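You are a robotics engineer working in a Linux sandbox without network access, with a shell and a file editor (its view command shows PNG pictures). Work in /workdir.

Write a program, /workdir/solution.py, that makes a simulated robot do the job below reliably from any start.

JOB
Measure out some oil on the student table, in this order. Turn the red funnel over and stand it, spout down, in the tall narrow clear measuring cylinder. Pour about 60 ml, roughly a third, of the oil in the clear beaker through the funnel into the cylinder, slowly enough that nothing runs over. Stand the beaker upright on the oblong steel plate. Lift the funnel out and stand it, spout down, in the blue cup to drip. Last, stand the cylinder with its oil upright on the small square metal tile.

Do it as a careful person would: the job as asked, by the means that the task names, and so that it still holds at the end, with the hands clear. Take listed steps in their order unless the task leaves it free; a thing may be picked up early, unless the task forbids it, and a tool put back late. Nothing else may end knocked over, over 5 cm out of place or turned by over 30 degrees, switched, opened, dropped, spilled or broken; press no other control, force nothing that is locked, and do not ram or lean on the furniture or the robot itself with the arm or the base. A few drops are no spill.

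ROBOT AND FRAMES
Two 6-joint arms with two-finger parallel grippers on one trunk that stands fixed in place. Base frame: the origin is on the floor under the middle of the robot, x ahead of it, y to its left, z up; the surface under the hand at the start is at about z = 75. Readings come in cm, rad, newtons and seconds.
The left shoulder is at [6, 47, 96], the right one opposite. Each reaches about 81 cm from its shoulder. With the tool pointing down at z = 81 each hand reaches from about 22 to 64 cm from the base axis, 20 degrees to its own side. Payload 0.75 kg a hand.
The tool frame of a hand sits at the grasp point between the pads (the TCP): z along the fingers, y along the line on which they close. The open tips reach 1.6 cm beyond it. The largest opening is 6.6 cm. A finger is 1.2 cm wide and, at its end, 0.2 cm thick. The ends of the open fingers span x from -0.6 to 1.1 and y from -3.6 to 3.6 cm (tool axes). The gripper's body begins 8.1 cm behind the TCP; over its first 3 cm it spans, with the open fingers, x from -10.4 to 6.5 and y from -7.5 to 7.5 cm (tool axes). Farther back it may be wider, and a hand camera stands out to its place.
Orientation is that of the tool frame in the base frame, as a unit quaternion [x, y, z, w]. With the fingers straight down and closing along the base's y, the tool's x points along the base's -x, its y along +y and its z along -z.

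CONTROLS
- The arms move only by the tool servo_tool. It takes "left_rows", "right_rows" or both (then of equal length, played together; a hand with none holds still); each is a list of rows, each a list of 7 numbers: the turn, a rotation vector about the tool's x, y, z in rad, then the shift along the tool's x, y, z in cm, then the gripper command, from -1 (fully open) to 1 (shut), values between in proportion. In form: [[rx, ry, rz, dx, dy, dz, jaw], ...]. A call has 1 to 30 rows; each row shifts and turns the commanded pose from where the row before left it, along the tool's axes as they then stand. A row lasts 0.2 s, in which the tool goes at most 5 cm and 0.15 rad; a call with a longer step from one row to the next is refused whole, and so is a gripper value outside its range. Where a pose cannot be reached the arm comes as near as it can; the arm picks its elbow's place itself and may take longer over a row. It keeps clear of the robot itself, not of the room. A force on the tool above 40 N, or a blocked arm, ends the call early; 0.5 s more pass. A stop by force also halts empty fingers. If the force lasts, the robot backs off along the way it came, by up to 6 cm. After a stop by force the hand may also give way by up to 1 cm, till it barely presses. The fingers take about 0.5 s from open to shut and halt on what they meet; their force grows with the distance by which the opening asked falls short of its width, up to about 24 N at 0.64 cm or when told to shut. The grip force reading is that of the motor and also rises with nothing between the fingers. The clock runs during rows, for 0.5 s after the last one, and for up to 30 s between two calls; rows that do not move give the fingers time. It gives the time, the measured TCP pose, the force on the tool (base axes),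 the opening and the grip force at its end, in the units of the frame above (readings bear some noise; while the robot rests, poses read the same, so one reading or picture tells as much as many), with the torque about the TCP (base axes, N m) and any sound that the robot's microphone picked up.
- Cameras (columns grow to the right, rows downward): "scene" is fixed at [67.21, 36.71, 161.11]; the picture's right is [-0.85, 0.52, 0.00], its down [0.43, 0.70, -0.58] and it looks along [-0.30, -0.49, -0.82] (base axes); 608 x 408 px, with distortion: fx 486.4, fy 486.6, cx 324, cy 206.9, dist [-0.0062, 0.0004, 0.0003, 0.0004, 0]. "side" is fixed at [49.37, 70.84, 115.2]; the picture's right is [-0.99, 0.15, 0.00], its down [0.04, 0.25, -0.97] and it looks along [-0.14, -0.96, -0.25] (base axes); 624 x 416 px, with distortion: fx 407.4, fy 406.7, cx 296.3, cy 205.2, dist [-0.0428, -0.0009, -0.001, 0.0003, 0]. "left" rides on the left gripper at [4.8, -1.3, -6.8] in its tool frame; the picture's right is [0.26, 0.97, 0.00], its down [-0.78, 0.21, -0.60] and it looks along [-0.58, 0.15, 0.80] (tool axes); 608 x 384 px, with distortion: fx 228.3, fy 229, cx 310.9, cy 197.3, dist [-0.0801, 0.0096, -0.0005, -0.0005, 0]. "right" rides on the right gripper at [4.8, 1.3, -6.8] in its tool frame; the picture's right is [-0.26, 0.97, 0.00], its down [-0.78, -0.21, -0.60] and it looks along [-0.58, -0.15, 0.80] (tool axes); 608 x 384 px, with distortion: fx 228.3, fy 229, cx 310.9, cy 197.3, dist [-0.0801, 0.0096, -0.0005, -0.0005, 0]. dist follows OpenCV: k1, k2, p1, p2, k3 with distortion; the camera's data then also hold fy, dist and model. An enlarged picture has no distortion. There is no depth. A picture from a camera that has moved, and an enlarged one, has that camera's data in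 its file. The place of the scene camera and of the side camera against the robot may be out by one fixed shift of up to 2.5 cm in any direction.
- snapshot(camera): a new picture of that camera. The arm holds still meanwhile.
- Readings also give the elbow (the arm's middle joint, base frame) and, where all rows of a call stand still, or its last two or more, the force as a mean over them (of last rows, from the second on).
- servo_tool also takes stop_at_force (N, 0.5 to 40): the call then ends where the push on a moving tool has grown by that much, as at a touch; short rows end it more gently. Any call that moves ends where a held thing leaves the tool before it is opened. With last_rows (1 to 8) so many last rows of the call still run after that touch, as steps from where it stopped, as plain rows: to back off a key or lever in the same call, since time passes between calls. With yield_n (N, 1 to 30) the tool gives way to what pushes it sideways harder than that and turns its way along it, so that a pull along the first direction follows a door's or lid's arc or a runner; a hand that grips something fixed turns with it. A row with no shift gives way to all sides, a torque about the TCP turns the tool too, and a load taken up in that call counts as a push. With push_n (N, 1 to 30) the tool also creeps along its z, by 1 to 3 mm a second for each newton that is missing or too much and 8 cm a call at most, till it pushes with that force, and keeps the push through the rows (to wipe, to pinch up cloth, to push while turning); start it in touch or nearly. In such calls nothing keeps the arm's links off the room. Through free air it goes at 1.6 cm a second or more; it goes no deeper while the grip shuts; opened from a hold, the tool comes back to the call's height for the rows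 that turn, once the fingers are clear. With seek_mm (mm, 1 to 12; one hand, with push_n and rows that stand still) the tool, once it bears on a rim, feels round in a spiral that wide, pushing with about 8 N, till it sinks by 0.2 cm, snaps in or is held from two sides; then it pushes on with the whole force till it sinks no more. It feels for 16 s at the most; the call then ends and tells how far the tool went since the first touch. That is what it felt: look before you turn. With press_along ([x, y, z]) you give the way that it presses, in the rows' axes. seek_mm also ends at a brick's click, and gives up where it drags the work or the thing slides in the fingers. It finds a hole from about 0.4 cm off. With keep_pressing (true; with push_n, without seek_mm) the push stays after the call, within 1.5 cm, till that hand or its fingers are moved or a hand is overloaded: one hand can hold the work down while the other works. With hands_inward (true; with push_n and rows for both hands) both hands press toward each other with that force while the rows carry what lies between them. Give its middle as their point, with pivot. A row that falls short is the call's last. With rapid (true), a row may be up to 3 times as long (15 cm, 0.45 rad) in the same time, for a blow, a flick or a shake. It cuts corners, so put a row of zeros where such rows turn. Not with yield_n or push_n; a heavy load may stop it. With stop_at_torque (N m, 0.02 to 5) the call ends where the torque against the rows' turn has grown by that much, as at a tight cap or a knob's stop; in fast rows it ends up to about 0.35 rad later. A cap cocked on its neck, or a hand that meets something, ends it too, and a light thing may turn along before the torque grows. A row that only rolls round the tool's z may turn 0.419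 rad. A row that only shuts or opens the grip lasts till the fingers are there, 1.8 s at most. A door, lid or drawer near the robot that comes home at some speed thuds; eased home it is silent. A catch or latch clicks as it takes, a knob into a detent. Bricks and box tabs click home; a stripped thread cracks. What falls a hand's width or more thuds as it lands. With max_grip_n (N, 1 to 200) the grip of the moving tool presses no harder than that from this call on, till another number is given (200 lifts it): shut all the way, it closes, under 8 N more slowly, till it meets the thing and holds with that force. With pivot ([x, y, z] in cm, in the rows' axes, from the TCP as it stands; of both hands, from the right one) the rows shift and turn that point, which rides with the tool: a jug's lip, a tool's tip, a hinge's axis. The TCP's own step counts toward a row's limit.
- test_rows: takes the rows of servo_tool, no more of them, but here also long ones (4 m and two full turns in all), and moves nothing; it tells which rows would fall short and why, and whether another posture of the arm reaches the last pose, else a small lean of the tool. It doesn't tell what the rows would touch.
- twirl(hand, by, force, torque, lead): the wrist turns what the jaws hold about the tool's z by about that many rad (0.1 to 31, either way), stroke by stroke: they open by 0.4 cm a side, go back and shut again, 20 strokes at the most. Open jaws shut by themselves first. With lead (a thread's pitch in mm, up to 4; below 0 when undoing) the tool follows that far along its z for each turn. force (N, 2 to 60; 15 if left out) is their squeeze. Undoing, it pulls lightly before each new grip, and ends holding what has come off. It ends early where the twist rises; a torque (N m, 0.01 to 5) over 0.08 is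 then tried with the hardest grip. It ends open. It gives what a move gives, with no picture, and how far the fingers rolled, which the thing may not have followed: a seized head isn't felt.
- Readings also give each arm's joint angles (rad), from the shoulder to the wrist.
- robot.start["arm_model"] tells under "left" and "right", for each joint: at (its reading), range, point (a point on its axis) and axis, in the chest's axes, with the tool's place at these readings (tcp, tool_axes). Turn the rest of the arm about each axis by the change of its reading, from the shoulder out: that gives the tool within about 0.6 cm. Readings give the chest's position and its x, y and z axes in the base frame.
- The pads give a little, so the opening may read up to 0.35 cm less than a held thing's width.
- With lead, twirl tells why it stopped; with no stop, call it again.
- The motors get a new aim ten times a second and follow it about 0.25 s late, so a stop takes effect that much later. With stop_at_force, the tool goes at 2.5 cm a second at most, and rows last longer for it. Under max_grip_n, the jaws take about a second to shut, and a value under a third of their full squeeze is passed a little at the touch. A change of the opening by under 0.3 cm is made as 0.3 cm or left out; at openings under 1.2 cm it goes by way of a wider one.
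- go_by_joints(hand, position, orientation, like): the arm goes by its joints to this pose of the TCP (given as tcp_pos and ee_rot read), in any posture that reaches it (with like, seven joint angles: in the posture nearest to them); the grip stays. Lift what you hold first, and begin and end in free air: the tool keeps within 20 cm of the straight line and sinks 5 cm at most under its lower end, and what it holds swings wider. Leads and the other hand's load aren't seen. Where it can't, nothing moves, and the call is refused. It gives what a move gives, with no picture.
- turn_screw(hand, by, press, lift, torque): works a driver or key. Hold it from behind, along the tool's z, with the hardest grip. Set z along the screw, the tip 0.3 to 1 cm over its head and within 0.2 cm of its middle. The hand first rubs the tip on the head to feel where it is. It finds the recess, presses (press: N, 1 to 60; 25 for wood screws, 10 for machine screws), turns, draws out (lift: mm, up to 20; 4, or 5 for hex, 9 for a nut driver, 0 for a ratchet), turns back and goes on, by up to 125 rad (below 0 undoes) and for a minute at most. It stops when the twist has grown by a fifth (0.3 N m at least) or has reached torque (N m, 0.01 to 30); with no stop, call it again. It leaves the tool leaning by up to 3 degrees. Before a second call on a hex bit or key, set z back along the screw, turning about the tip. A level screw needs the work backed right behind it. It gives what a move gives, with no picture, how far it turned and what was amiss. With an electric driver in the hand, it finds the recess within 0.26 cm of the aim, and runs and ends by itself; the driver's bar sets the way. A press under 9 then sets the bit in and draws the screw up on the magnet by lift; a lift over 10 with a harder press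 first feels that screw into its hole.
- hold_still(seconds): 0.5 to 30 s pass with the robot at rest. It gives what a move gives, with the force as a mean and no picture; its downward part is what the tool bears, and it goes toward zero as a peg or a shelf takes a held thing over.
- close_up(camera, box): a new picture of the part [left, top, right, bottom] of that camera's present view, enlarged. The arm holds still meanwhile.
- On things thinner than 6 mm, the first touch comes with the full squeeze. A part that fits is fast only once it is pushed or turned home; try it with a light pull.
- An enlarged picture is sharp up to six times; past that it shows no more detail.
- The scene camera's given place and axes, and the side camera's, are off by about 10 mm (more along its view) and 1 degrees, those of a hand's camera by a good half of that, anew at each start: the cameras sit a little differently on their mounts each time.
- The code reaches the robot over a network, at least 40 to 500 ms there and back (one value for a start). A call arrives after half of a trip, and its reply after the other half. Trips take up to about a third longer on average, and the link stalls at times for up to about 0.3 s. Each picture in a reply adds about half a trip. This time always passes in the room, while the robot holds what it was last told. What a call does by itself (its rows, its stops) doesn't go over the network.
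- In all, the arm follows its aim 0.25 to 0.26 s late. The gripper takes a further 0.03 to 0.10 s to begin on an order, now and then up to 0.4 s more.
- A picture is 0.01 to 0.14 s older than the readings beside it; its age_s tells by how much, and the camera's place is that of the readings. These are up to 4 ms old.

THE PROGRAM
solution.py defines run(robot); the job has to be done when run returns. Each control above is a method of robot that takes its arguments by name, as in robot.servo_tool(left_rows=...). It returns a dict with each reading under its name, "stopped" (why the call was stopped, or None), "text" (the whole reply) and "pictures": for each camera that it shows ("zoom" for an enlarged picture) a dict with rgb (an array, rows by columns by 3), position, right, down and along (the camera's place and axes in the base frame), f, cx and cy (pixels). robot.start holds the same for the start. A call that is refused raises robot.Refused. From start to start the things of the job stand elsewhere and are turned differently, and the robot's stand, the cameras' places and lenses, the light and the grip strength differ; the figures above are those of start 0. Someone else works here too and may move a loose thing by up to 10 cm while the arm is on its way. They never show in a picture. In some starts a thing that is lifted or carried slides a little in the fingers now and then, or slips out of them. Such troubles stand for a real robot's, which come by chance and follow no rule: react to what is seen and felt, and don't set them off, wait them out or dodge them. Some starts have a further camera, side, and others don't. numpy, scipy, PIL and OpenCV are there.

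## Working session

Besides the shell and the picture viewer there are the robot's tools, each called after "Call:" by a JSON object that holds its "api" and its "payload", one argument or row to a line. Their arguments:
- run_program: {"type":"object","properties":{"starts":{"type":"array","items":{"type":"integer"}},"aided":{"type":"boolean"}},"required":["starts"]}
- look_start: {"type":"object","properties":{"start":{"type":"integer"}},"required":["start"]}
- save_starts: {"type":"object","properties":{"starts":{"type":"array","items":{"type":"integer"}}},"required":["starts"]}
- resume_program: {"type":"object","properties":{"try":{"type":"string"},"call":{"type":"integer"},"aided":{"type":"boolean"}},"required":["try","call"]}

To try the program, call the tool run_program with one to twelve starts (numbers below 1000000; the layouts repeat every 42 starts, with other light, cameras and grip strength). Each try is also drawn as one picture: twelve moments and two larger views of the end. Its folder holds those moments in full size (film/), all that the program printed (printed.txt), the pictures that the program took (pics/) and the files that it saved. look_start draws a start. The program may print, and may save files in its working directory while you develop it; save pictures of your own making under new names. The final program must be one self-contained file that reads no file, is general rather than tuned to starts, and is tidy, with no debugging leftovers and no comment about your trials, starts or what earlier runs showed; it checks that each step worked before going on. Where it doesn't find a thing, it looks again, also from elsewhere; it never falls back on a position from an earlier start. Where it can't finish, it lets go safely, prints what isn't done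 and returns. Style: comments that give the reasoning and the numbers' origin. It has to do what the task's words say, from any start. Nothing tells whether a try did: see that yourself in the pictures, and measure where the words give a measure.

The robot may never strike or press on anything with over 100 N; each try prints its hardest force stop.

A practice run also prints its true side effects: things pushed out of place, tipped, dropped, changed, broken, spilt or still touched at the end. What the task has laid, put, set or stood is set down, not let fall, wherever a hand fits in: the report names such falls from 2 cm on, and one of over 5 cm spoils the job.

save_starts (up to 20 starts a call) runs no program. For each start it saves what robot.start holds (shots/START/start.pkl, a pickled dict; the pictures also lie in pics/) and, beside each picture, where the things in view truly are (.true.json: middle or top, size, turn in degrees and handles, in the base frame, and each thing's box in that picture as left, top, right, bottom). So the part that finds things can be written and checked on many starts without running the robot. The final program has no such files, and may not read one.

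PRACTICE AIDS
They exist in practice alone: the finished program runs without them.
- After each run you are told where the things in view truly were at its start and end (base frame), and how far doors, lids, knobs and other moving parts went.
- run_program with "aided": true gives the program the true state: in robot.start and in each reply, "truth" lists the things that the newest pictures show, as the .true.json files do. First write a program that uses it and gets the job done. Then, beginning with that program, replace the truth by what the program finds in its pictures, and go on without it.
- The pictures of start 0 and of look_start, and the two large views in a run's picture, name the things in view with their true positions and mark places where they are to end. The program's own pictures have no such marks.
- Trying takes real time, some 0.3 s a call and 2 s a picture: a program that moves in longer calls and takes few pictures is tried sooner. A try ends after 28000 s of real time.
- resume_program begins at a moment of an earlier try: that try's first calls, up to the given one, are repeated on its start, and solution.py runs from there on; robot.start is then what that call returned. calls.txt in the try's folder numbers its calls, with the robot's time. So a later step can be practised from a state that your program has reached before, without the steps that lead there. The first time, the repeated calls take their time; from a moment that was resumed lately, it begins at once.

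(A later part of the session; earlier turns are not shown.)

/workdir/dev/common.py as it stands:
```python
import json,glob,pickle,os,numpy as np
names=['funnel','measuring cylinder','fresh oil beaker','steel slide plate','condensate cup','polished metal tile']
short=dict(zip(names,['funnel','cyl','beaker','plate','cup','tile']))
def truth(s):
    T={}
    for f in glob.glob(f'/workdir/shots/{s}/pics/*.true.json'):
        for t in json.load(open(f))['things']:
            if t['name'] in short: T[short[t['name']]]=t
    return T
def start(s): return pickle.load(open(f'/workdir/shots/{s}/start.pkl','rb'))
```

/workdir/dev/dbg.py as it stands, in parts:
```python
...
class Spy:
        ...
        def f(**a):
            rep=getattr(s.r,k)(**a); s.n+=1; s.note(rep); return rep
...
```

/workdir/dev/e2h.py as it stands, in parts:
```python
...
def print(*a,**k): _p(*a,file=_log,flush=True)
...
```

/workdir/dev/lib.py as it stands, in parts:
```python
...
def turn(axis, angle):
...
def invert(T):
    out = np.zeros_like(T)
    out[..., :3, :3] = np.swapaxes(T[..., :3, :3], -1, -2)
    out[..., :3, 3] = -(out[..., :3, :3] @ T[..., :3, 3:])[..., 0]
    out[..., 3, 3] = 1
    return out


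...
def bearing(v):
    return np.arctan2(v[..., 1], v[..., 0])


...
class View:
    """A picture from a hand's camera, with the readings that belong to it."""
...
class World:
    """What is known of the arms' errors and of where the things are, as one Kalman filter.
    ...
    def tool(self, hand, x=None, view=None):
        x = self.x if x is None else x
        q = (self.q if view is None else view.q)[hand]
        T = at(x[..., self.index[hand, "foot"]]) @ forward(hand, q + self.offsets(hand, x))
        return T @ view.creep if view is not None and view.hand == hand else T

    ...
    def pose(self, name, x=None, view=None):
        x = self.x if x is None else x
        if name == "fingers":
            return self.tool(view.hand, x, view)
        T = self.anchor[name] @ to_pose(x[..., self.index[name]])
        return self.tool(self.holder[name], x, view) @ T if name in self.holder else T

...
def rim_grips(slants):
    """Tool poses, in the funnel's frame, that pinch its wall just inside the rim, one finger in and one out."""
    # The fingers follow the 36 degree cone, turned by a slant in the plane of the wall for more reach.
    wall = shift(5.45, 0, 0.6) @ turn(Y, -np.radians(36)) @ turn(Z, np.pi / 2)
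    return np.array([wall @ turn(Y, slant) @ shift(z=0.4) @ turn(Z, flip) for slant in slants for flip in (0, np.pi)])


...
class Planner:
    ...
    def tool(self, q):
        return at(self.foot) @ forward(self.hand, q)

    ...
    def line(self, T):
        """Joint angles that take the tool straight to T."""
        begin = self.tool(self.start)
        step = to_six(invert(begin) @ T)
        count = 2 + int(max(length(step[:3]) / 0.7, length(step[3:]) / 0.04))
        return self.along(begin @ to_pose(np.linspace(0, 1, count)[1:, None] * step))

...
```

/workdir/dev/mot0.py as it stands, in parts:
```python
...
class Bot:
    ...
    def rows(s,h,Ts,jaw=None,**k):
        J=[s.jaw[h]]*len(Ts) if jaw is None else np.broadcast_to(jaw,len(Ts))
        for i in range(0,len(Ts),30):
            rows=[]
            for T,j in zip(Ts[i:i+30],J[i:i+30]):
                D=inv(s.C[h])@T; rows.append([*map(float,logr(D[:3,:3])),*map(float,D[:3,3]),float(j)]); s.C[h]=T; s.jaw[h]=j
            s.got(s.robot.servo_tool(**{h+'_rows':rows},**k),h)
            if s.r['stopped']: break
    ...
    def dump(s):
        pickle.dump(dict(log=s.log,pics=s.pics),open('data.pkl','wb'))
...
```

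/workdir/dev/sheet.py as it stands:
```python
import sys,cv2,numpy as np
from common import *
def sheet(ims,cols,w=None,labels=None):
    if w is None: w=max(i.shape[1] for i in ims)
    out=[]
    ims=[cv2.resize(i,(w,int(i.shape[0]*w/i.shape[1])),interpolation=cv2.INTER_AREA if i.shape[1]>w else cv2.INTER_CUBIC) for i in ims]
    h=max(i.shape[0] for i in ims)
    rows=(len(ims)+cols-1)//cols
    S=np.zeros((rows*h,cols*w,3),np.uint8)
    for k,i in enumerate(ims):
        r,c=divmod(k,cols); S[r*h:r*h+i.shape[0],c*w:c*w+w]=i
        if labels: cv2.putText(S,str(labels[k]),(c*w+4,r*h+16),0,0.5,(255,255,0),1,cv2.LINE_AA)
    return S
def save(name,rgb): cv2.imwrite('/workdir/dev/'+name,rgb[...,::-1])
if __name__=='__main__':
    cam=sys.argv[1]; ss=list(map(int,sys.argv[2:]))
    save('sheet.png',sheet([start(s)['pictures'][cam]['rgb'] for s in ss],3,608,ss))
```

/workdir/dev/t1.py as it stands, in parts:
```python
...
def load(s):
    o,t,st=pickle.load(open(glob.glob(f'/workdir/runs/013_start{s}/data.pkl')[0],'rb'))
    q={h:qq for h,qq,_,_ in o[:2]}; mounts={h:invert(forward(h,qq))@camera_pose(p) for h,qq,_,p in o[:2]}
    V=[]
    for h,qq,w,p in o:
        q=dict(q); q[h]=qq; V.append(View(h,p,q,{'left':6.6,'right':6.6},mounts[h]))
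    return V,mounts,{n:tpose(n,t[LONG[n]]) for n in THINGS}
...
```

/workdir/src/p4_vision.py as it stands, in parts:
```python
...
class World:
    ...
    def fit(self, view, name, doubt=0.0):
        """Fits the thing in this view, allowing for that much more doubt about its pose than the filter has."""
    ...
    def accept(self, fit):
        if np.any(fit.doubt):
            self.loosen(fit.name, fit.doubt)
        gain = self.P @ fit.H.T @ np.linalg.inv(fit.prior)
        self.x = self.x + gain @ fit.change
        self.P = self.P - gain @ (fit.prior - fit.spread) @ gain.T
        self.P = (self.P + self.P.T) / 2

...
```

Call:
{"api": "run_program", "payload": {
  "starts": [200,201,202,203,204,205,206,207,208,209,211,212],
  "aided": true
}}

```text
start 200: the program ran to its end; ended at 189 s after 77 calls; force stops 0; side effects: none; picture: runs/015_start200/film.png
truly, at the start (base frame, cm): funnel middle [34.5, -11.0, 81.2], turned 180.0 degrees; measuring cylinder middle [51.0, -1.1, 83.5], turned -76.0 degrees; fresh oil beaker middle [34.1, 18.9, 79.5], turned 3.0 degrees; steel slide plate middle [58.3, 19.7, 75.6], turned 125.0 degrees; condensate cup middle [59.1, -14.0, 79.5], turned 91.0 degrees; polished metal tile middle [30.9, 8.5, 75.4], turned -124.0 degrees
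truly, at the end (base frame, cm): funnel middle [51.0, -2.0, 91.2], turned -93.0 degrees; measuring cylinder middle [51.0, -1.1, 83.5], turned -76.0 degrees; valve stand middle [774.3, -213.5, 115.4], turned -90.0 degrees; fresh oil beaker middle [34.1, 18.9, 79.5], turned 3.0 degrees; steel slide plate middle [58.3, 19.7, 75.6], turned 125.0 degrees; condensate cup middle [59.1, -14.0, 79.5], turned 91.0 degrees; polished metal tile middle [30.9, 8.5, 75.4], turned -124.0 degrees; exercise sheet middle [45.0, -46.0, 75.0], its own corners [[28.8, -37.7, 75.0], [31.8, -58.5, 75.0], [61.2, -54.3, 75.0], [58.2, -33.5, 75.0]], 100% lying open
EXC     return self._answer()
           ~~~~~~~~~~~~^^
Refused: row 7 steps farther than a row can; nothing moved

start 201: the program ran to its end; ended at 404 s after 179 calls; force stops 0; side effects: none; picture: runs/015_start201/film.png
truly, at the start (base frame, cm): funnel middle [50.3, -12.4, 81.2], turned -55.0 degrees; measuring cylinder middle [31.7, 7.1, 83.5], turned -177.0 degrees; fresh oil beaker middle [43.8, 28.6, 79.5], turned 36.0 degrees; steel slide plate middle [58.3, 16.1, 75.6], turned -179.0 degrees; condensate cup middle [51.8, 5.3, 79.5], turned 43.0 degrees; polished metal tile middle [40.2, 17.7, 75.4], turned 100.0 degrees
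truly, at the end (base frame, cm): funnel middle [50.8, 5.5, 82.0], turned 165.0 degrees; measuring cylinder middle [31.8, 7.2, 83.5], turned -178.0 degrees; valve stand middle [769.3, -213.5, 115.4], turned -90.0 degrees; fresh oil beaker middle [58.7, 16.0, 80.7], turned 85.0 degrees; steel slide plate middle [58.3, 16.1, 75.6], turned -179.0 degrees; condensate cup middle [51.8, 5.3, 79.5], turned 43.0 degrees; polished metal tile middle [40.2, 17.7, 75.4], turned 100.0 degrees; index card middle [33.0, 52.0, 75.1], turned -86.0 degrees; index card middle [50.0, 50.0, 75.1], turned -96.0 degrees
solution.py:810: RuntimeWarning: invalid value encountered in divide
  change = length(sample(cv2.GaussianBlur(view.rgb - empty.rgb, (0, 0), 1.5), pixels)) / sample(empty.brightness, pixels)
solution.py:564: RuntimeWarning: invalid value encountered in sqrt
  scatter = np.sqrt(np.mean(np.sum(self.across @ spread * self.across, 1)))
    raise LinAlgError("Matrix is not positive definite")
numpy.linalg.LinAlgError: Matrix is not positive definite

start 202: the simulator could not run this start; take another

start 203: the simulator could not run this start; take another

start 204: the program ran to its end; ended at 392 s after 161 calls; force stops 0; side effects: funnel is still touched; picture: runs/015_start204/film.png
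truly, at the start (base frame, cm): funnel middle [40.9, -18.8, 81.2], turned -96.0 degrees; measuring cylinder middle [44.8, -5.8, 83.5], turned 47.0 degrees; fresh oil beaker middle [35.7, 17.5, 79.5], turned 161.0 degrees; steel slide plate middle [56.8, 11.6, 75.6], turned -100.0 degrees; condensate cup middle [55.9, -8.9, 79.5], turned 59.0 degrees; polished metal tile middle [30.2, 3.0, 75.4], turned 122.0 degrees
truly, at the end (base frame, cm): funnel middle [44.0, -4.9, 101.6], turned 170.0 degrees; measuring cylinder middle [44.8, -5.8, 83.5], turned 47.0 degrees; fresh oil beaker middle [57.0, 11.4, 80.7], turned 100.0 degrees; steel slide plate middle [56.8, 11.6, 75.6], turned -100.0 degrees; condensate cup middle [55.9, -8.9, 79.5], turned 59.0 degrees; polished metal tile middle [30.2, 3.0, 75.4], turned 122.0 degrees
solution.py:564: RuntimeWarning: invalid value encountered in sqrt
  scatter = np.sqrt(np.mean(np.sum(self.across @ spread * self.across, 1)))
    raise LinAlgError("Matrix is not positive definite")
numpy.linalg.LinAlgError: Matrix is not positive definite

start 205: the program ran to its end; ended at 305 s after 131 calls; force stops 0; side effects: none; picture: runs/015_start205/film.png
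truly, at the start (base frame, cm): funnel middle [36.7, -10.1, 81.2], turned 123.0 degrees; measuring cylinder middle [44.7, 8.0, 83.5], turned 83.0 degrees; fresh oil beaker middle [45.6, 18.6, 79.5], turned 159.0 degrees; steel slide plate middle [58.4, 18.9, 75.6], turned 67.0 degrees; condensate cup middle [53.1, -6.4, 79.5], turned 132.0 degrees; polished metal tile middle [35.9, 4.5, 75.4], turned 61.0 degrees
truly, at the end (base frame, cm): funnel middle [45.5, 7.4, 91.3], turned -38.0 degrees; measuring cylinder middle [44.7, 8.0, 83.5], turned 83.0 degrees; valve stand middle [774.3, -203.5, 115.4], turned -90.0 degrees; fresh oil beaker middle [58.4, 18.5, 80.7], turned -174.0 degrees; steel slide plate middle [58.4, 18.9, 75.6], turned 67.0 degrees; condensate cup middle [53.1, -6.4, 79.5], turned 132.0 degrees; polished metal tile middle [35.9, 4.5, 75.4], turned 61.0 degrees
solution.py:564: RuntimeWarning: invalid value encountered in sqrt
  scatter = np.sqrt(np.mean(np.sum(self.across @ spread * self.across, 1)))
    raise LinAlgError("Matrix is not positive definite")
numpy.linalg.LinAlgError: Matrix is not positive definite

start 206: the program ran to its end; ended at 322 s after 139 calls; force stops 0; side effects: sample new tipped; spilled 59 ml or g; sample new is still touched; something was spilt; picture: runs/015_start206/film.png
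truly, at the start (base frame, cm): funnel middle [30.1, -3.8, 81.2], turned -115.0 degrees; measuring cylinder middle [42.3, 2.6, 83.5], turned -84.0 degrees; fresh oil beaker middle [42.6, 28.1, 79.5], turned -162.0 degrees; steel slide plate middle [57.0, 30.2, 75.6], turned -40.0 degrees; condensate cup middle [61.2, 11.5, 79.5], turned -172.0 degrees; polished metal tile middle [42.7, 18.0, 75.4], turned 74.0 degrees
truly, at the end (base frame, cm): funnel middle [41.7, 1.3, 91.3], turned -116.0 degrees; measuring cylinder middle [42.2, 2.4, 83.6], turned -84.0 degrees; fresh oil beaker middle [37.9, 9.6, 100.9], turned -164.0 degrees; steel slide plate middle [57.0, 30.2, 75.6], turned -40.0 degrees; condensate cup middle [61.2, 11.5, 79.5], turned -172.0 degrees; polished metal tile middle [42.7, 18.0, 75.4], turned 74.0 degrees; results sheet middle [76.0, -10.0, 75.0], its own corners [[64.7, -24.3, 75.1], [85.7, -25.4, 75.1], [87.3, 4.3, 75.1], [66.3, 5.4, 75.0]], 100% lying open; exercise sheet middle [40.0, -46.0, 75.0], its own corners [[23.8, -37.7, 75.0], [26.8, -58.5, 75.0], [56.2, -54.3, 75.0], [53.2, -33.5, 75.0]], 100% lying open
    raise LinAlgError("Matrix is not positive definite")
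numpy.linalg.LinAlgError: Matrix is not positive definite

start 207: the simulator could not run this start; take another

start 208: the program ran to its end; ended at 451 s after 197 calls; force stops 0; side effects: none; picture: runs/015_start208/film.png
truly, at the start (base frame, cm): funnel middle [35.6, -12.4, 81.2], turned 134.0 degrees; measuring cylinder middle [48.5, 8.6, 83.5], turned -74.0 degrees; fresh oil beaker middle [46.6, 17.9, 79.5], turned 102.0 degrees; steel slide plate middle [59.9, 19.9, 75.6], turned 16.0 degrees; condensate cup middle [52.0, -12.5, 79.5], turned 142.0 degrees; polished metal tile middle [31.6, 9.2, 75.4], turned -92.0 degrees
truly, at the end (base frame, cm): funnel middle [51.5, -13.4, 82.0], turned -128.0 degrees; measuring cylinder middle [31.4, 9.6, 84.4], turned -116.0 degrees; valve stand middle [769.3, -223.5, 115.4], turned -90.0 degrees; fresh oil beaker middle [60.1, 19.4, 80.7], turned 135.0 degrees; steel slide plate middle [59.9, 19.9, 75.6], turned 16.0 degrees; condensate cup middle [52.0, -12.5, 79.5], turned 142.0 degrees; polished metal tile middle [31.6, 9.2, 75.4], turned -92.0 degrees; index card middle [33.0, 42.0, 75.1], turned -86.0 degrees; index card middle [50.0, 40.0, 75.1], turned -96.0 degrees

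start 209: the program did not end by itself; ended at 83 s after 35 calls; force stops 0; side effects: funnel is still touched; picture: runs/015_start209/film.png
truly, at the start (base frame, cm): funnel middle [52.9, -20.0, 81.2], turned -8.0 degrees; measuring cylinder middle [41.5, -7.1, 83.5], turned -15.0 degrees; fresh oil beaker middle [40.5, 5.9, 79.5], turned 33.0 degrees; steel slide plate middle [55.7, 20.0, 75.6], turned -128.0 degrees; condensate cup middle [55.3, 0.0, 79.5], turned -120.0 degrees; polished metal tile middle [26.5, 3.8, 75.4], turned -144.0 degrees
truly, at the end (base frame, cm): funnel middle [41.5, 3.2, 115.7], turned 65.0 degrees; measuring cylinder middle [41.5, -7.1, 83.5], turned -15.0 degrees; valve stand middle [769.3, -213.5, 115.4], turned -90.0 degrees; fresh oil beaker middle [40.5, 5.9, 79.5], turned 33.0 degrees; steel slide plate middle [55.7, 20.0, 75.6], turned -128.0 degrees; condensate cup middle [55.3, 0.0, 79.5], turned -120.0 degrees; polished metal tile middle [26.5, 3.8, 75.4], turned -144.0 degrees

start 211: the simulator could not run this start; take another

start 212: the program ran to its end; ended at 448 s after 198 calls; force stops 0; side effects: none; picture: runs/015_start212/film.png
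truly, at the start (base frame, cm): funnel middle [29.8, -1.9, 81.2], turned 128.0 degrees; measuring cylinder middle [44.2, -5.8, 83.5], turned 56.0 degrees; fresh oil beaker middle [39.7, 27.2, 79.5], turned 36.0 degrees; steel slide plate middle [59.0, 28.6, 75.6], turned 39.0 degrees; condensate cup middle [56.1, 7.7, 79.5], turned -163.0 degrees; polished metal tile middle [28.6, 22.6, 75.4], turned 72.0 degrees
truly, at the end (base frame, cm): funnel middle [57.1, 8.1, 82.0], turned 28.0 degrees; measuring cylinder middle [28.9, 22.5, 84.4], turned 115.0 degrees; valve stand middle [769.3, -198.5, 115.4], turned -90.0 degrees; fresh oil beaker middle [58.9, 28.4, 80.7], turned 85.0 degrees; steel slide plate middle [59.0, 28.6, 75.6], turned 39.0 degrees; condensate cup middle [56.1, 7.7, 79.5], turned -163.0 degrees; polished metal tile middle [28.6, 22.6, 75.4], turned 73.0 degrees
```

```bash
cd /workdir/runs; ls -d 015*; for s in 015*; do echo "== $s"; grep -E "TRUTH|STOPPED|SOUND|pour tilt|real|shut" $s/log.txt | cut -c1-170; done; tail -5 015_start209/log.txt; cat 015_start209/printed.txt; dmesg 2>/dev/null | tail -5; free -m
```

```text
015_start200
015_start201
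015_start202
015_start203
015_start204
015_start205
015_start206
015_start207
015_start208
015_start209
015_start211
015_start212
== 015_start200
  [26] shut right 1.58 miss 0.18
  [49] shut left 0.32 miss 0.53
real 785 cpu 52
== 015_start201
  [27] shut right 1.56 miss 0.35
  [47] shut left 0.52 miss 0.49
  [85] shut left 6.37 miss 0.19
   [100 t219] pour tilt 39.3 holds 168 level 0.25 ml 0.3 true tilt 38
   [103 t230] pour tilt 49.3 holds 138 level 0.25 ml 0.3 true tilt 48
   [106 t238] pour tilt 56.7 holds 108 level 0.25 ml 0.3 true tilt 55
   [109 t247] pour tilt 63.2 holds 78 level 0.25 ml 0.3 true tilt 62
   [112 t256] pour tilt 70.2 holds 48 level 0.25 ml 0.3 true tilt 69
   [115 t266] pour tilt 78.9 holds 18 level 0.25 ml 0.3 true tilt 77
   [119 t281] pour tilt 0.0 holds 243 level 0.25 ml 0.3 true tilt 2
   TRUTH 154 funnel [30.7, 7.2, 91.3] -> [31.3, 7.9, 92.1] tilt 172 yaw 174.0 174.0
  [154] shut right 0.47 miss 0.58
real 1384 cpu 59
== 015_start202
== 015_start203
== 015_start204
  [27] shut right 1.58 miss 0.18
  [45] shut left 0.34 miss 0.24
  [82] shut left 6.48 miss 0.33
   [98 t247] pour tilt 39.3 holds 168 level 0.25 ml 0.3 true tilt 39
   [101 t258] pour tilt 49.3 holds 138 level 2.35 ml 27.8 true tilt 49
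   [103 t262] pour tilt 49.3 holds 138 level 0.25 ml 0.3 true tilt 49
   [106 t271] pour tilt 56.7 holds 108 level 2.01 ml 23.2 true tilt 56
   [108 t276] pour tilt 56.7 holds 108 level 2.07 ml 24.0 true tilt 56
   [111 t284] pour tilt 63.2 holds 78 level 4.03 ml 50.7 true tilt 62
   [113 t288] pour tilt 63.2 holds 78 level 4.23 ml 53.5 true tilt 62
   [115 t293] pour tilt 63.2 holds 78 level 4.07 ml 51.3 true tilt 62
   [118 t299] pour tilt 64.8 holds 70 level 4.69 ml 60.0 true tilt 64
   [122 t314] pour tilt 0.0 holds 243 level 4.61 ml 58.9 true tilt 1
   TRUTH 158 funnel [43.8, -5.6, 91.3] -> [44.2, -4.8, 92.2] tilt 173 yaw 169.0 170.0
  [158] shut right 0.38 miss 0.58
real 1346 cpu 62
== 015_start205
  [27] shut right 1.58 miss 0.31
  [47] shut left 0.43 miss 0.59
  [87] shut left 6.5 miss 0.36
   [104 t244] pour tilt 39.3 holds 168 level 8.99 ml 124.0 true tilt 39
   [107 t254] pour tilt 0.0 holds 243 level 0.25 ml 0.3 true tilt 1
real 1094 cpu 64
== 015_start206
  [27] shut right 1.59 miss 0.29
  [47] shut left 0.72 miss 0.29
   TRUTH 89 beaker [42.5, 27.8, 79.5] -> [42.5, 27.5, 79.5] tilt 0 yaw -162.0 -164.0
  [90] shut left 6.39 miss 0.15
   [107 t243] pour tilt 39.3 holds 168 level 0.25 ml 0.3 true tilt 39
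   [110 t254] pour tilt 49.3 holds 138 level 8.99 ml 124.0 true tilt 49
   [113 t266] pour tilt 0.0 holds 243 level 0.25 ml 0.3 true tilt 1
   TRUTH 130 beaker [57.3, 29.9, 80.7] -> [56.1, 34.9, 83.6] tilt 1 yaw -129.0 -127.0
   TRUTH 136 beaker [56.2, 35.0, 83.5] -> [50.5, 25.8, 97.6] tilt 20 yaw -127.0 -129.0
   TRUTH 137 funnel [41.9, 1.7, 91.3] -> [41.7, 1.4, 91.3] tilt 176 yaw -118.0 -116.0
   TRUTH 137 beaker [50.5, 25.8, 97.6] -> [37.9, 9.7, 100.9] tilt 62 yaw -129.0 -164.0
real 1135 cpu 60
== 015_start207
== 015_start208
  [25] shut right 1.61 miss 0.23
  [44] shut left 0.71 miss 0.24
  [82] shut left 6.39 miss 0.28
   [98 t248] pour tilt 39.3 holds 168 level 8.99 ml 124.0 true tilt 38
   [101 t258] pour tilt 0.0 holds 243 level 8.99 ml 124.0 true tilt 2
   TRUTH 132 funnel [49.2, 7.9, 91.3] -> [49.6, 8.1, 91.8] tilt 172 yaw -54.0 -56.0
  [132] shut right 0.25 miss 0.17
  [175] shut left 4.77 miss 0.22
real 1340 cpu 63
== 015_start209
  [24] shut right 1.64 miss 0.26
== 015_start211
== 015_start212
  [27] shut right 1.61 miss 0.30
  [47] shut left 0.38 miss 0.35
  [87] shut left 6.37 miss 0.18
   [105 t243] pour tilt 39.3 holds 168 level 8.99 ml 124.0 true tilt 39
   [108 t252] pour tilt 0.0 holds 243 level 8.99 ml 124.0 true tilt 0
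   TRUTH 141 funnel [45.1, -6.0, 91.2] -> [45.5, -6.4, 91.9] tilt 175 yaw -11.0 -8.0
  [141] shut left 0.44 miss 0.33
  [179] shut left 4.88 miss 0.43
real 1323 cpu 62
  [30] go right [ 1.1   0.4   1.75  0.53 -1.02  2.56] tcp [ 41.   1. 111.] miss 0.44
   v15 r  pla 20/20 fun 27/28
   v16 l  fun 54/68
   err  fun [ 0.04 -0.26 -0.01] tilt 12/169 z107.5
  [34] go left [ 0.74 -0.03  1.15  0.28  1.27  1.27] tcp [ 36.  13. 126.] miss 0.17
               total        used        free      shared  buff/cache   available
Mem:            3984         358        3489          13         358        3626
Swap:              0           0           0
```

View /workdir/runs/015_start206/film.png

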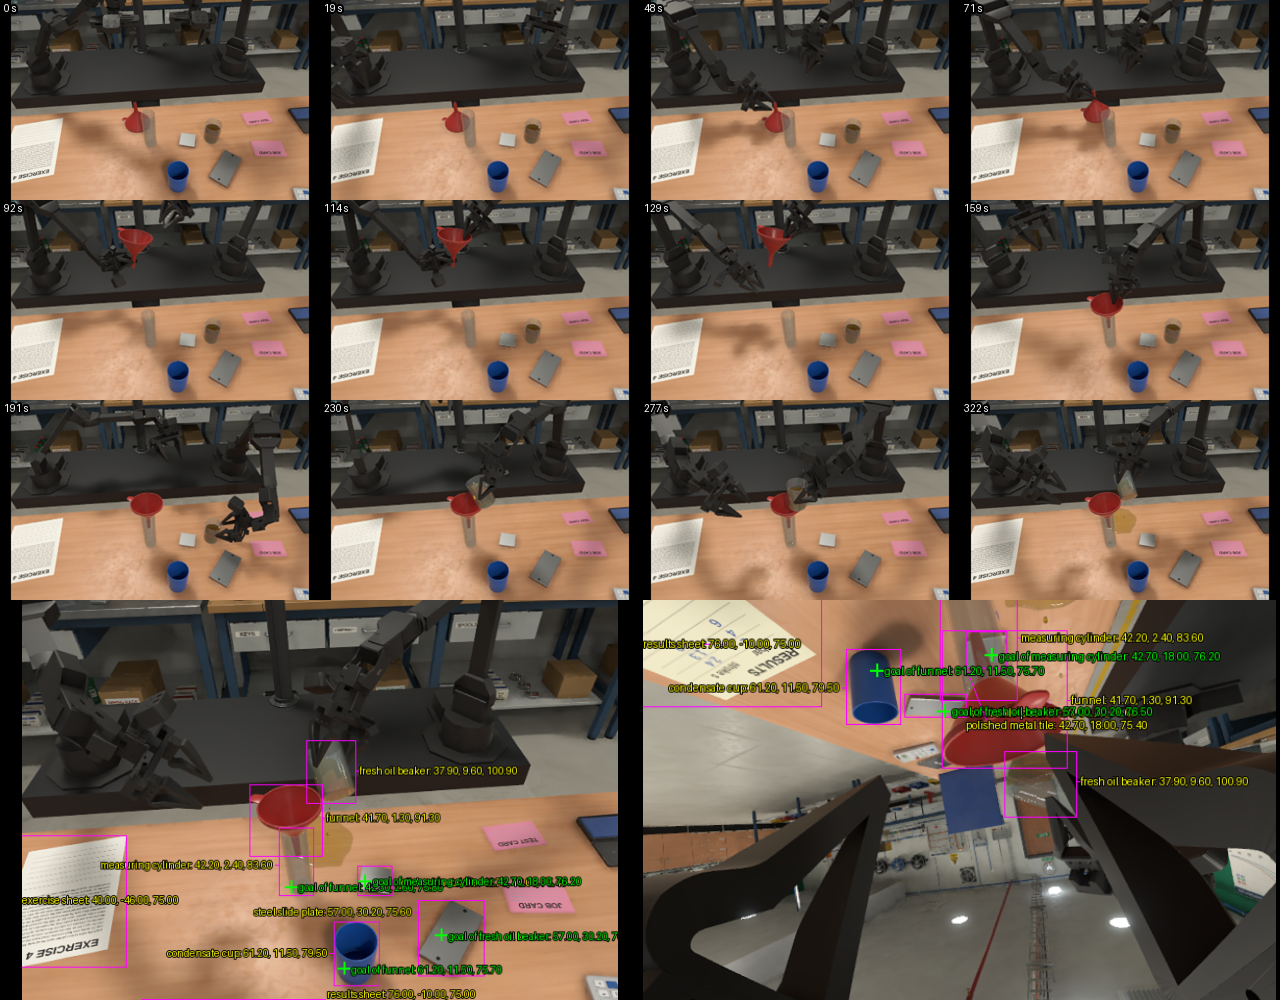

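```bash
cd /workdir/runs; for s in 202 203 207 211; do ls 015_start$s | tr '\n' ' '; echo; tail -2 015_start$s/log.txt; done; cat 015_start206/log.txt | sed -n '/take left beaker/,$p' | cut -c1-200; cd ../dev; python - <<'E'
import pickle,glob
from sheet import *
ims=[];lab=[]
for s in (201,204,205,206,208,212):
    D=pickle.load(open(f'../runs/015_start{s}/dump.pkl','rb'))
    z=[i for i,d in enumerate(D) if not np.any(d[1]['distortion'])]
    for i in (z[0]-1,z[0],z[-1]):
        im=cv2.imread(f'../runs/015_start{s}/r{i:03d}.png')[...,::-1]; lab.append(f'{s} {i} {im.shape[:2]}')
        k=min(300/im.shape[1],300/im.shape[0]); im=cv2.resize(im,None,fx=k,fy=k,interpolation=cv2.INTER_AREA); c=np.zeros((300,300,3),np.uint8); c[:im.shape[0],:im.shape[1]]=im; ims.append(c)
save('s1.png',sheet(ims,6,300,lab))
E
```

```text
log.txt pics printed.txt r000.png r001.png r002.png r003.png r004.png r005.png r006.png r007.png solution.py 
[0 t0] survey
log.txt pics printed.txt r000.png r001.png r002.png r003.png r004.png r005.png r006.png r007.png solution.py 
[0 t0] survey
log.txt pics printed.txt r000.png r001.png r002.png r003.png r004.png r005.png r006.png r007.png solution.py 
[0 t0] survey
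log.txt pics printed.txt r000.png r001.png r002.png r003.png r004.png r005.png r006.png r007.png solution.py 
[0 t0] survey
[73 t168] take left beaker 6.6
  [74] go right [ 1.65  0.79  0.79 -0.83  1.26  1.35] tcp [17. 14. 99.] miss 0.22
  [77] go left [ 0.06  0.71  1.49  0.72  1.53 -2.36] tcp [47. 32. 85.] miss 0.40
   v29 r  cup 51/51 fun 31/31 pla 25/25 til 40/40 cyl 47/54 bea 50/54
   v30 l  cup* 45/45 fun 68/68 pla 11/14 til* 15/15 cyl 30/51 bea* 33/51
   v31 r  cup 48/51 fun 31/31 pla 25/25 til 40/40 cyl 49/54 bea 47/54
   v32 l  cup 34/34 fun 63/64 til 14/14 cyl 24/32 bea 36/50
   v33 l  cup 17/17 fun 39/39 til! 0/10 bea* 37/48
   TRUTH 89 beaker [42.5, 27.8, 79.5] -> [42.5, 27.5, 79.5] tilt 0 yaw -162.0 -164.0
  [90] shut left 6.39 miss 0.15
   v34 l  cup 27/27 til! 0/9 bea 28/42
   v35 r  cup 50/51 fun 31/31 pla 24/24 til 40/40 cyl 49/54 bea 33/47
   err  bea [ 1.26 -0.2  -0.1 ] tilt 1/0 z78.7
[93 t206] pour left
  [94] go right [ 2.    0.21  1.23 -0.88  1.79  1.62] tcp [  4.  -6. 115.] miss 0.17
  [98] go left [ 0.6   0.4   1.32  0.8   1.07 -1.33] tcp [ 45.   6. 104.] miss 0.11
   v36 l  bea 29/43
   v37 r  cup 32/37 fun 66/72 pla 52/52 til 40/40 cyl 40/52 bea 28/46
   err  bea [ 0.83 -0.45  0.44] tilt 1/1 z98.7
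   [107 t243] pour tilt 39.3 holds 168 level 0.25 ml 0.3 true tilt 39
   [110 t254] pour tilt 49.3 holds 138 level 8.99 ml 124.0 true tilt 49
   [113 t266] pour tilt 0.0 holds 243 level 0.25 ml 0.3 true tilt 1
[113 t266] set_down beaker 6.6 5.0 0.2
  [115] go right [ 0.53  0.21  1.78  1.07  0.64 -1.44] tcp [ 46. -12. 100.] miss 0.41
   v43 r  cup 52/52 fun 55/59 pla 52/52 til 23/24 cyl* 16/17 bea! 7/25 bea!* 11/25 bea!* 23/39
   err  bea [ 0.9  -0.38  1.  ] tilt 1/1 z98.2
  [118] go left [ 0.05  0.73  1.4   0.97  1.16 -1.96] tcp [58. 30. 86.] miss 0.16
   v44 l  til 33/33 cyl 24/24 bea 33/43
   v45 r  cup 52/52 fun 55/59 pla 52/52 til 27/27 cyl 19/19 bea 26/42
   err  bea [ 1.29 -0.19 -0.  ] tilt 1/1 z80.6
   v46 l  fun! 10/15 til 40/40 cyl 18/18 bea* 34/44
   v47 r  cup 52/52 fun 53/58 pla 44/44 til 28/29 cyl 18/19 bea 29/49
   err  bea [ 1.29 -0.24 -0.21] tilt 1/2 z78.0
   TRUTH 130 beaker [57.3, 29.9, 80.7] -> [56.1, 34.9, 83.6] tilt 1 yaw -129.0 -127.0
   v48 l  fun 16/19 pla! 2/20 pla!* 6/19 pla!* 10/16 til 40/40 cyl 20/20 bea! 5/54 bea!* 17/54 bea!* 25/32
   v49 r  cup 52/52 fun 55/57 pla 44/44 til 28/31 cyl 17/19 bea! 6/54 bea!* 12/54 bea!* 27/41
[133 t307] carry funnel 2.6 9.5 10.5
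[133 t307] take left funnel 2.6
  [134] go right [ 0.53  0.17  1.69  0.88  0.87 -1.35] tcp [ 43. -13. 103.] miss 0.57
   TRUTH 136 beaker [56.2, 35.0, 83.5] -> [50.5, 25.8, 97.6] tilt 20 yaw -127.0 -129.0
   TRUTH 137 funnel [41.9, 1.7, 91.3] -> [41.7, 1.4, 91.3] tilt 176 yaw -118.0 -116.0
   TRUTH 137 beaker [50.5, 25.8, 97.6] -> [37.9, 9.7, 100.9] tilt 62 yaw -129.0 -164.0
  [137] go left [ 0.92  0.07  1.75 -0.11  0.73 -1.49] tcp [ 37.   9. 103.] miss 0.46
t
    f=_fit(s,view,name,*a,**k); f.ok=False; FITS.append(f); return f
  File "solution.py", line 731, in fit
    fit = Fit(view, name, fill, T, spread, self.sight_test(view, name))
  File "solution.py", line 532, in __init__
    self.search(spread)
    ~~~~~~~~~~~^^^^^^^^
  File "solution.py", line 568, in search
    steps = 1.3 * draws @ np.linalg.cholesky(spread).T
                          ~~~~~~~~~~~~~~~~~~^^^^^^^^
    r = gufunc(a, signature=signature)
    raise LinAlgError("Matrix is not positive definite")
numpy.linalg.LinAlgError: Matrix is not positive definite

real 1135 cpu 60
```

View /workdir/dev/s1.png

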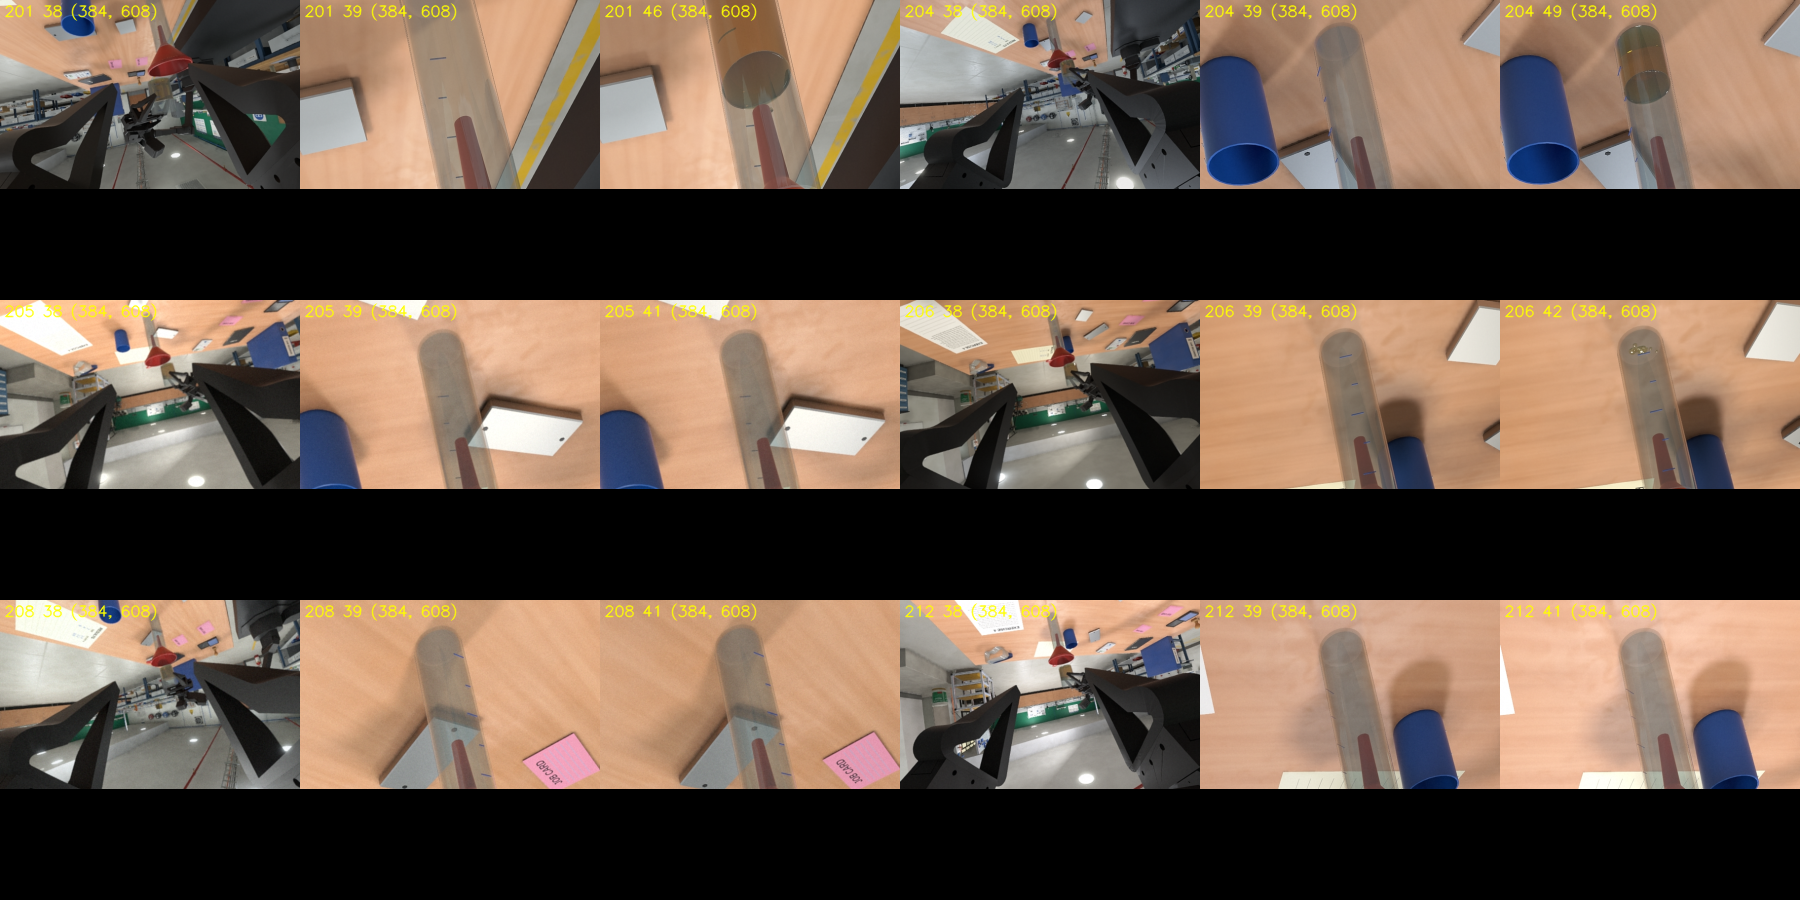

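```bash
cd /workdir/dev; cat > rep.py <<'E'
from lib import *
from sheet import *
import pickle,copy
np.set_printoptions(precision=2,suppress=True,linewidth=200)
def dump(run): return pickle.load(open(f'/workdir/runs/{run}/dump.pkl','rb'))
def world_of(d):
    w=World(d['mounts']); w.__dict__.update(copy.deepcopy(d)); return w
def view_of(run,D,i):
    d=D[i][1]; rgb=cv2.imread(f'/workdir/runs/{run}/r{i:03d}.png')[...,::-1]
    pic=dict(rgb=rgb,f=d['focal'][0],fy=d['focal'][1],cx=d['centre'][0],cy=d['centre'][1],dist=d['distortion'],right=[1,0,0],down=[0,1,0],along=[0,0,1],position=[0,0,0])
    v=View(d['hand'],pic,d['q'],d['openings'],np.eye(4)); v.creep=d['creep']; return v
def paint(im,f,ok=True):
    if f.seen<12: return
    for p,n,h in zip(f.pixels,f.normals,getattr(f,'hits',[0]*999)):
        a=tuple(np.round(p*16).astype(int).tolist()); b=tuple(np.round((p+2.5*n)*16).astype(int).tolist())
        cv2.line(im,a,b,((0,255,0) if ok else (255,255,0)) if h else (255,0,255),1,cv2.LINE_AA,4)
E
python - <<'E'
from rep import *
import glob,os
D=dump('015_start206')
for i in range(44,51): print(i,D[i][0],D[i][1]['openings'])
for r in sorted(glob.glob('/workdir/runs/015*/dump.pkl')):
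    run=r.split('/')[-2]; D=dump(run); last=None
    for i,d in enumerate(D):
        if d[2] is None: continue
        w=world_of(d[2]); h=w.holder.get('funnel')
        if h and d[1]['openings'][h]<1.0:
            G=invert(w.pose('funnel'))@w.tool(h); G=turn(Z,-bearing(G[:3,3]))@G
            y=G[:3,1]*np.sign(G[0,1]); 
            if i+1<len(D) and D[i+1][2]['holder'].get('funnel')!=h: print(run,i,h,'r,z',G[[0,2],3],'normal',y,'wall deg %.0f'%np.degrees(np.arctan2(y[2],y[0])),'toolz',G[:3,2],d[1]['openings'][h])
G=rim_grips([0])[0]; print(G[:3,3],G[:3,1],G[:3,2])
E
grep -n -B1 -A3 "^1[67][0-9]" ../runs/015_start206/calls.txt | sed -n 1,30p | cut -c1-200
```

```text
44 119 {'left': 6.39, 'right': 6.6}
45 120 {'left': 6.39, 'right': 6.6}
46 126 {'left': 6.39, 'right': 6.6}
47 127 {'left': 6.39, 'right': 6.6}
48 131 {'left': 6.6, 'right': 6.6}
49 132 {'left': 6.6, 'right': 6.6}
50 138 {'left': 6.54, 'right': 6.6}
015_start200 26 left r,z [5.21 1.24] normal [0.84 0.04 0.53] wall deg 32 toolz [-0.53 -0.03  0.85] 0.22
015_start201 26 left r,z [5.39 0.65] normal [ 0.88 -0.04  0.48] wall deg 29 toolz [-0.48  0.02  0.88] 0.36
015_start201 65 right r,z [5.39 0.63] normal [ 0.88 -0.02  0.48] wall deg 28 toolz [-0.48  0.03  0.88] 0.44
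015_start204 26 left r,z [5.36 0.69] normal [ 0.85 -0.01  0.53] wall deg 32 toolz [-0.53 -0.    0.85] 0.22
015_start205 26 left r,z [5.02 1.11] normal [0.86 0.01 0.52] wall deg 31 toolz [-0.51 -0.05  0.86] 0.36
015_start206 26 left r,z [5.44 1.09] normal [ 0.85 -0.08  0.52] wall deg 32 toolz [-0.52 -0.01  0.85] 0.24
015_start208 26 left r,z [5.36 0.76] normal [0.87 0.01 0.49] wall deg 29 toolz [-0.49 -0.02  0.87] 0.43
015_start208 60 right r,z [5.13 0.95] normal [ 0.86 -0.05  0.51] wall deg 31 toolz [-0.51  0.02  0.86] 0.25
015_start212 26 left r,z [5.2  0.89] normal [ 0.86 -0.03  0.52] wall deg 31 toolz [-0.52 -0.    0.86] 0.27
015_start212 60 left r,z [5.15 0.97] normal [0.87 0.04 0.49] wall deg 29 toolz [-0.49 -0.01  0.87] 0.44
[5.21 0.   0.92] [-0.81  0.   -0.59] [-0.59  0.    0.81]
```

```bash
cd /workdir/runs; for s in 015*; do echo "== $s"; grep -E "^   err" $s/log.txt | sed 's/   err *//' | tail -n +2| awk '{printf "%s; ", $0}' | sed 's/  */ /g; s/tilt //g' | cut -c1-1500; echo; done
```

```text
== 015_start200
fun [ 0.56 0.45 -0. ] 0/0 z80.9; fun [0.51 0.44 0.08] 12/168 z106.7; fun [0.57 0.49 0.02] 12/168 z106.9; fun [0.71 0.45 0.14] 10/168 z106.6; fun [0.72 0.48 0.26] 10/168 z106.6; fun [0.42 0.75 0.06] 15/165 z106.8; fun [0.44 0.65 0.36] 16/165 z106.8; fun [0.76 0.68 0.09] 2/178 z94.3; fun [0.55 0.55 0.03] 0/179 z86.3; 

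== 015_start201
fun [ 0.07 -0.2 -0.04] 0/0 z81.0; fun [ 0.06 -0.06 0.09] 13/168 z101.2; fun [0.05 0.16 0.06] 13/168 z101.2; fun [0.11 0.2 0.07] 13/168 z101.3; fun [ 0.1 0.22 -0.01] 12/168 z101.4; fun [-0.06 0.06 0.14] 20/160 z101.4; fun [-0.06 0.1 0.24] 20/161 z101.4; fun [-0.04 -0.12 0.16] 0/179 z94.3; fun [-0.15 -0.04 0.06] 1/179 z85.9; bea [-0.05 0.24 -0.17] 2/1 z78.6; bea [-0.26 0.31 0.03] 0/2 z98.9; bea [-0.03 0.49 -0.23] 0/2 z98.8; bea [ 0.01 0.23 -0.02] 2/2 z81.0; bea [ 0.1 0.3 -0.25] 0/1 z77.8; fun [0.01 0.2 0.05] 8/172 z94.1; fun [ 0.01 0.2 -0.15] 8/172 z94.3; fun [0.13 0.13 0.08] 0/180 z86.0; fun [ 0.18 0.16 -0.01] 0/180 z76.7; 

== 015_start202

== 015_start203

== 015_start204
fun [ 0.4 -0.37 -0.52] 3/3 z80.2; fun [ 0.24 -0.02 0.11] 17/163 z105.9; fun [0.25 0.17 0.19] 17/163 z106.0; fun [0.22 0.22 0.32] 17/163 z106.0; fun [0.22 0.07 0.34] 17/163 z105.9; fun [0.08 0.03 0.11] 21/159 z105.9; fun [0.27 0.12 0.18] 21/159 z105.9; fun [0.19 0.16 0.13] 0/179 z94.6; fun [ 0.46 0.08 -0.12] 1/179 z86.4; bea [-0.49 0.02 -0.04] 2/1 z78.6; bea [-0.14 0.41 0.24] 3/2 z98.5; bea [-0.37 0.27 0.07] 0/1 z98.8; bea [-0.4 0.02 -0.07] 3/3 z80.7; bea [-0.48 0.38 -0.12] 1/1 z77.5; 

== 015_start205
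fun [ 0.69 -0.37 0.03] 1/0 z81.1; fun [ 0.34 -0.25 0. ] 13/168 z106.8; fun [ 0.79 -0.07 0.28] 13/168 z106.9; fun [ 0.74 -0.03 0.28] 13/168 z106.9; fun [0.69 0.05 0.24] 13/168 z106.6; fun [0.73 0.01 0.37] 18/163 z106.4; fun [0.67 0.01 0.45] 18/163 z106.3; fun [0.83 0.11 0.13] 0/179 z94.6; fun [ 0.78 -0.04 0.08] 0/179 z85.9; bea [ 0.78 -0.01 -0.17] 2/1 z78.2; bea [ 0.7 -0.21 0.09] 1/2 z98.9; bea [ 0.99 -0.14 0.24] 1/1 z98.8; bea [ 1.03 -0.21 -0.03] 0/2 z81.2; bea [ 1.1 0.18 -0.15] 2/2 z77.5; 

== 015_start206
fun [ 0.93 -0.45 -0.25] 1/1 z81.4; fun [ 0.76 -0.42 0.09] 12/168 z101.7; fun [ 0.69 -0.36 -0.2 ] 12/168 z102.0; fun [ 0.66 -0.33 -0.11] 11/169 z102.2; fun [ 0.65 -0.34 -0.09] 11/169 z102.3; fun [ 0.78 -0.48 0.08] 15/164 z102.8; fun [ 0.78 -0.47 0.19] 15/164 z102.7; fun [ 1.04 -0.66 0.22] 1/179 z94.6; fun [ 0.89 -0.53 0.05] 0/180 z86.1; bea [ 1.26 -0.2 -0.1 ] 1/0 z78.7; bea [ 0.83 -0.45 0.44] 1/1 z98.7; bea [ 0.9 -0.38 1. ] 1/1 z98.2; bea [ 1.29 -0.19 -0. ] 1/1 z80.6; bea [ 1.29 -0.24 -0.21] 1/2 z78.0; 

== 015_start207

== 015_start208
fun [ 0.88 -0.38 -0.12] 3/1 z81.1; fun [ 0.73 -0.03 0.41] 14/166 z106.6; fun [ 0.74 -0.06 0.34] 14/166 z106.7; fun [ 0.84 -0.03 0.33] 14/166 z106.7; fun [0.9 0.04 0.36] 13/166 z106.5; fun [ 1.01 -0. 0.2 ] 20/160 z107.0; fun [0.81 0.1 0.28] 20/160 z106.9; fun [ 0.89 -0.09 0.18] 0/179 z94.0; fun [ 0.89 0.05 -0.15] 0/179 z86.1; bea [ 1.01 -0.31 -0.22] 5/1 z78.4; bea [0.74 0.33 0.26] 3/5 z98.6; bea [0.62 0.23 0.51] 0/2 z98.4; bea [ 0.83 0.14 -0.33] 3/2 z80.9; bea [ 0.83 0.29 -0.37] 1/3 z77.7; fun [ 0.97 -0.08 0.07] 8/173 z93.8; fun [ 0.96 -0.06 -0.02] 8/173 z93.9; fun [ 0.96 -0.27 -0.01] 0/179 z85.7; fun [ 1.03 -0.22 0.04] 0/179 z76.7; cyl [ 0.82 -0.05 0.02] 1/1 z78.9; cyl [ 0.84 0.05 -0.07] 2/1 z79.0; cyl [ 1.37 -0.36 -0.12] 4/1 z80.7; cyl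 [ 1.35 -0.53 -0.1 ] 1/4 z76.9; 

== 015_start209
fun [ 0.01 -0.39 0.04] 0/0 z81.1; fun [ 0.04 -0.26 -0.01] 12/169 z107.5; 

== 015_start211

== 015_start212
fun [ 0.66 0. -0.18] 1/1 z81.4; fun [ 0.47 -0.25 0.06] 13/168 z101.6; fun [0.45 0.13 0.07] 12/168 z102.0; fun [0.4 0.18 0.03] 12/168 z102.1; fun [ 0.39 0.17 -0.1 ] 11/169 z102.2; fun [0.57 0.17 0.1 ] 16/163 z102.3; fun [0.57 0.28 0.11] 16/163 z102.3; fun [ 0.79 0.25 -0.01] 0/180 z94.6; fun [0.77 0.07 0.02] 1/180 z86.2; bea [ 0.91 0.39 -0.25] 1/1 z78.6; bea [0.6 0.17 0.03] 0/1 z99.3; bea [0.65 0.21 0.51] 0/1 z98.3; bea [0.94 0.4 0.05] 1/0 z80.8; bea [ 0.92 0.35 -0.02] 0/1 z77.7; fun [ 0.71 -0.03 0.16] 6/174 z94.3; fun [0.71 0.07 0.06] 6/174 z94.4; fun [0.84 0.18 0.12] 1/179 z85.4; fun [0.93 0.18 0.1 ] 0/180 z76.9; cyl [ 0.69 0.21 -0.21] 2/0 z78.9; cyl [ 0.69 0.31 -0.61] 2/0 z79.3; cyl [ 0.58 -0.02 -0.3 ] 2/2 z80.6; cyl [ 0.64 0.2 -0.04] 2/1 z77.6; 
```

```bash
cd /workdir/dev; cat > g1.py <<'E'
from rep import *
import glob,sys
name=sys.argv[1]; rows=[]
for r in sorted(glob.glob('/workdir/runs/015*/dump.pkl')):
    run=r.split('/')[-2]; D=dump(run)
    for i,d in enumerate(D[:-1]):
        if i<8 or not np.any(d[1]['distortion']): continue
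        w=world_of(d[2]); v=view_of(run,D,i)
        for n in ('cup','funnel','plate','tile'):
            f=w.fit(v,n)
            if f.share>0.25 and f.quality>0.6: w.accept(f)
        f=w.fit(v,name,np.array([.3,.3,.03,.003,.003,.01]))
        if f.share>0.4:
            im=v.rgb.astype(np.uint8); raw=im.copy(); paint(im,f); c=f.pixels.mean(0); s=max(np.ptp(f.pixels,axis=0).max()*0.6,30)
            M=np.array([[100/s,0,100-c[0]*100/s],[0,100/s,100-c[1]*100/s]]); rows.append((f.quality,f'{run[-3:]} {i} {f.matched}/{f.seen}',cv2.warpAffine(im,M,(200,200),flags=cv2.INTER_CUBIC)))
q=np.array([r[0] for r in rows]); print(len(q),np.histogram(q,np.arange(0,1.01,.1))[0])
bad=[r for r in rows if r[0]<0.5]; bad=bad[::max(1,len(bad)//36)][:36]
save('s1.png',sheet([r[2] for r in bad],9,200,[r[1] for r in bad]))
E
time python g1.py cylinder
```

```text
224 [ 0  0  3 13 22 61 51 44 30  0]
real	0m31.769s
user	0m31.326s
sys	0m0.403s
```

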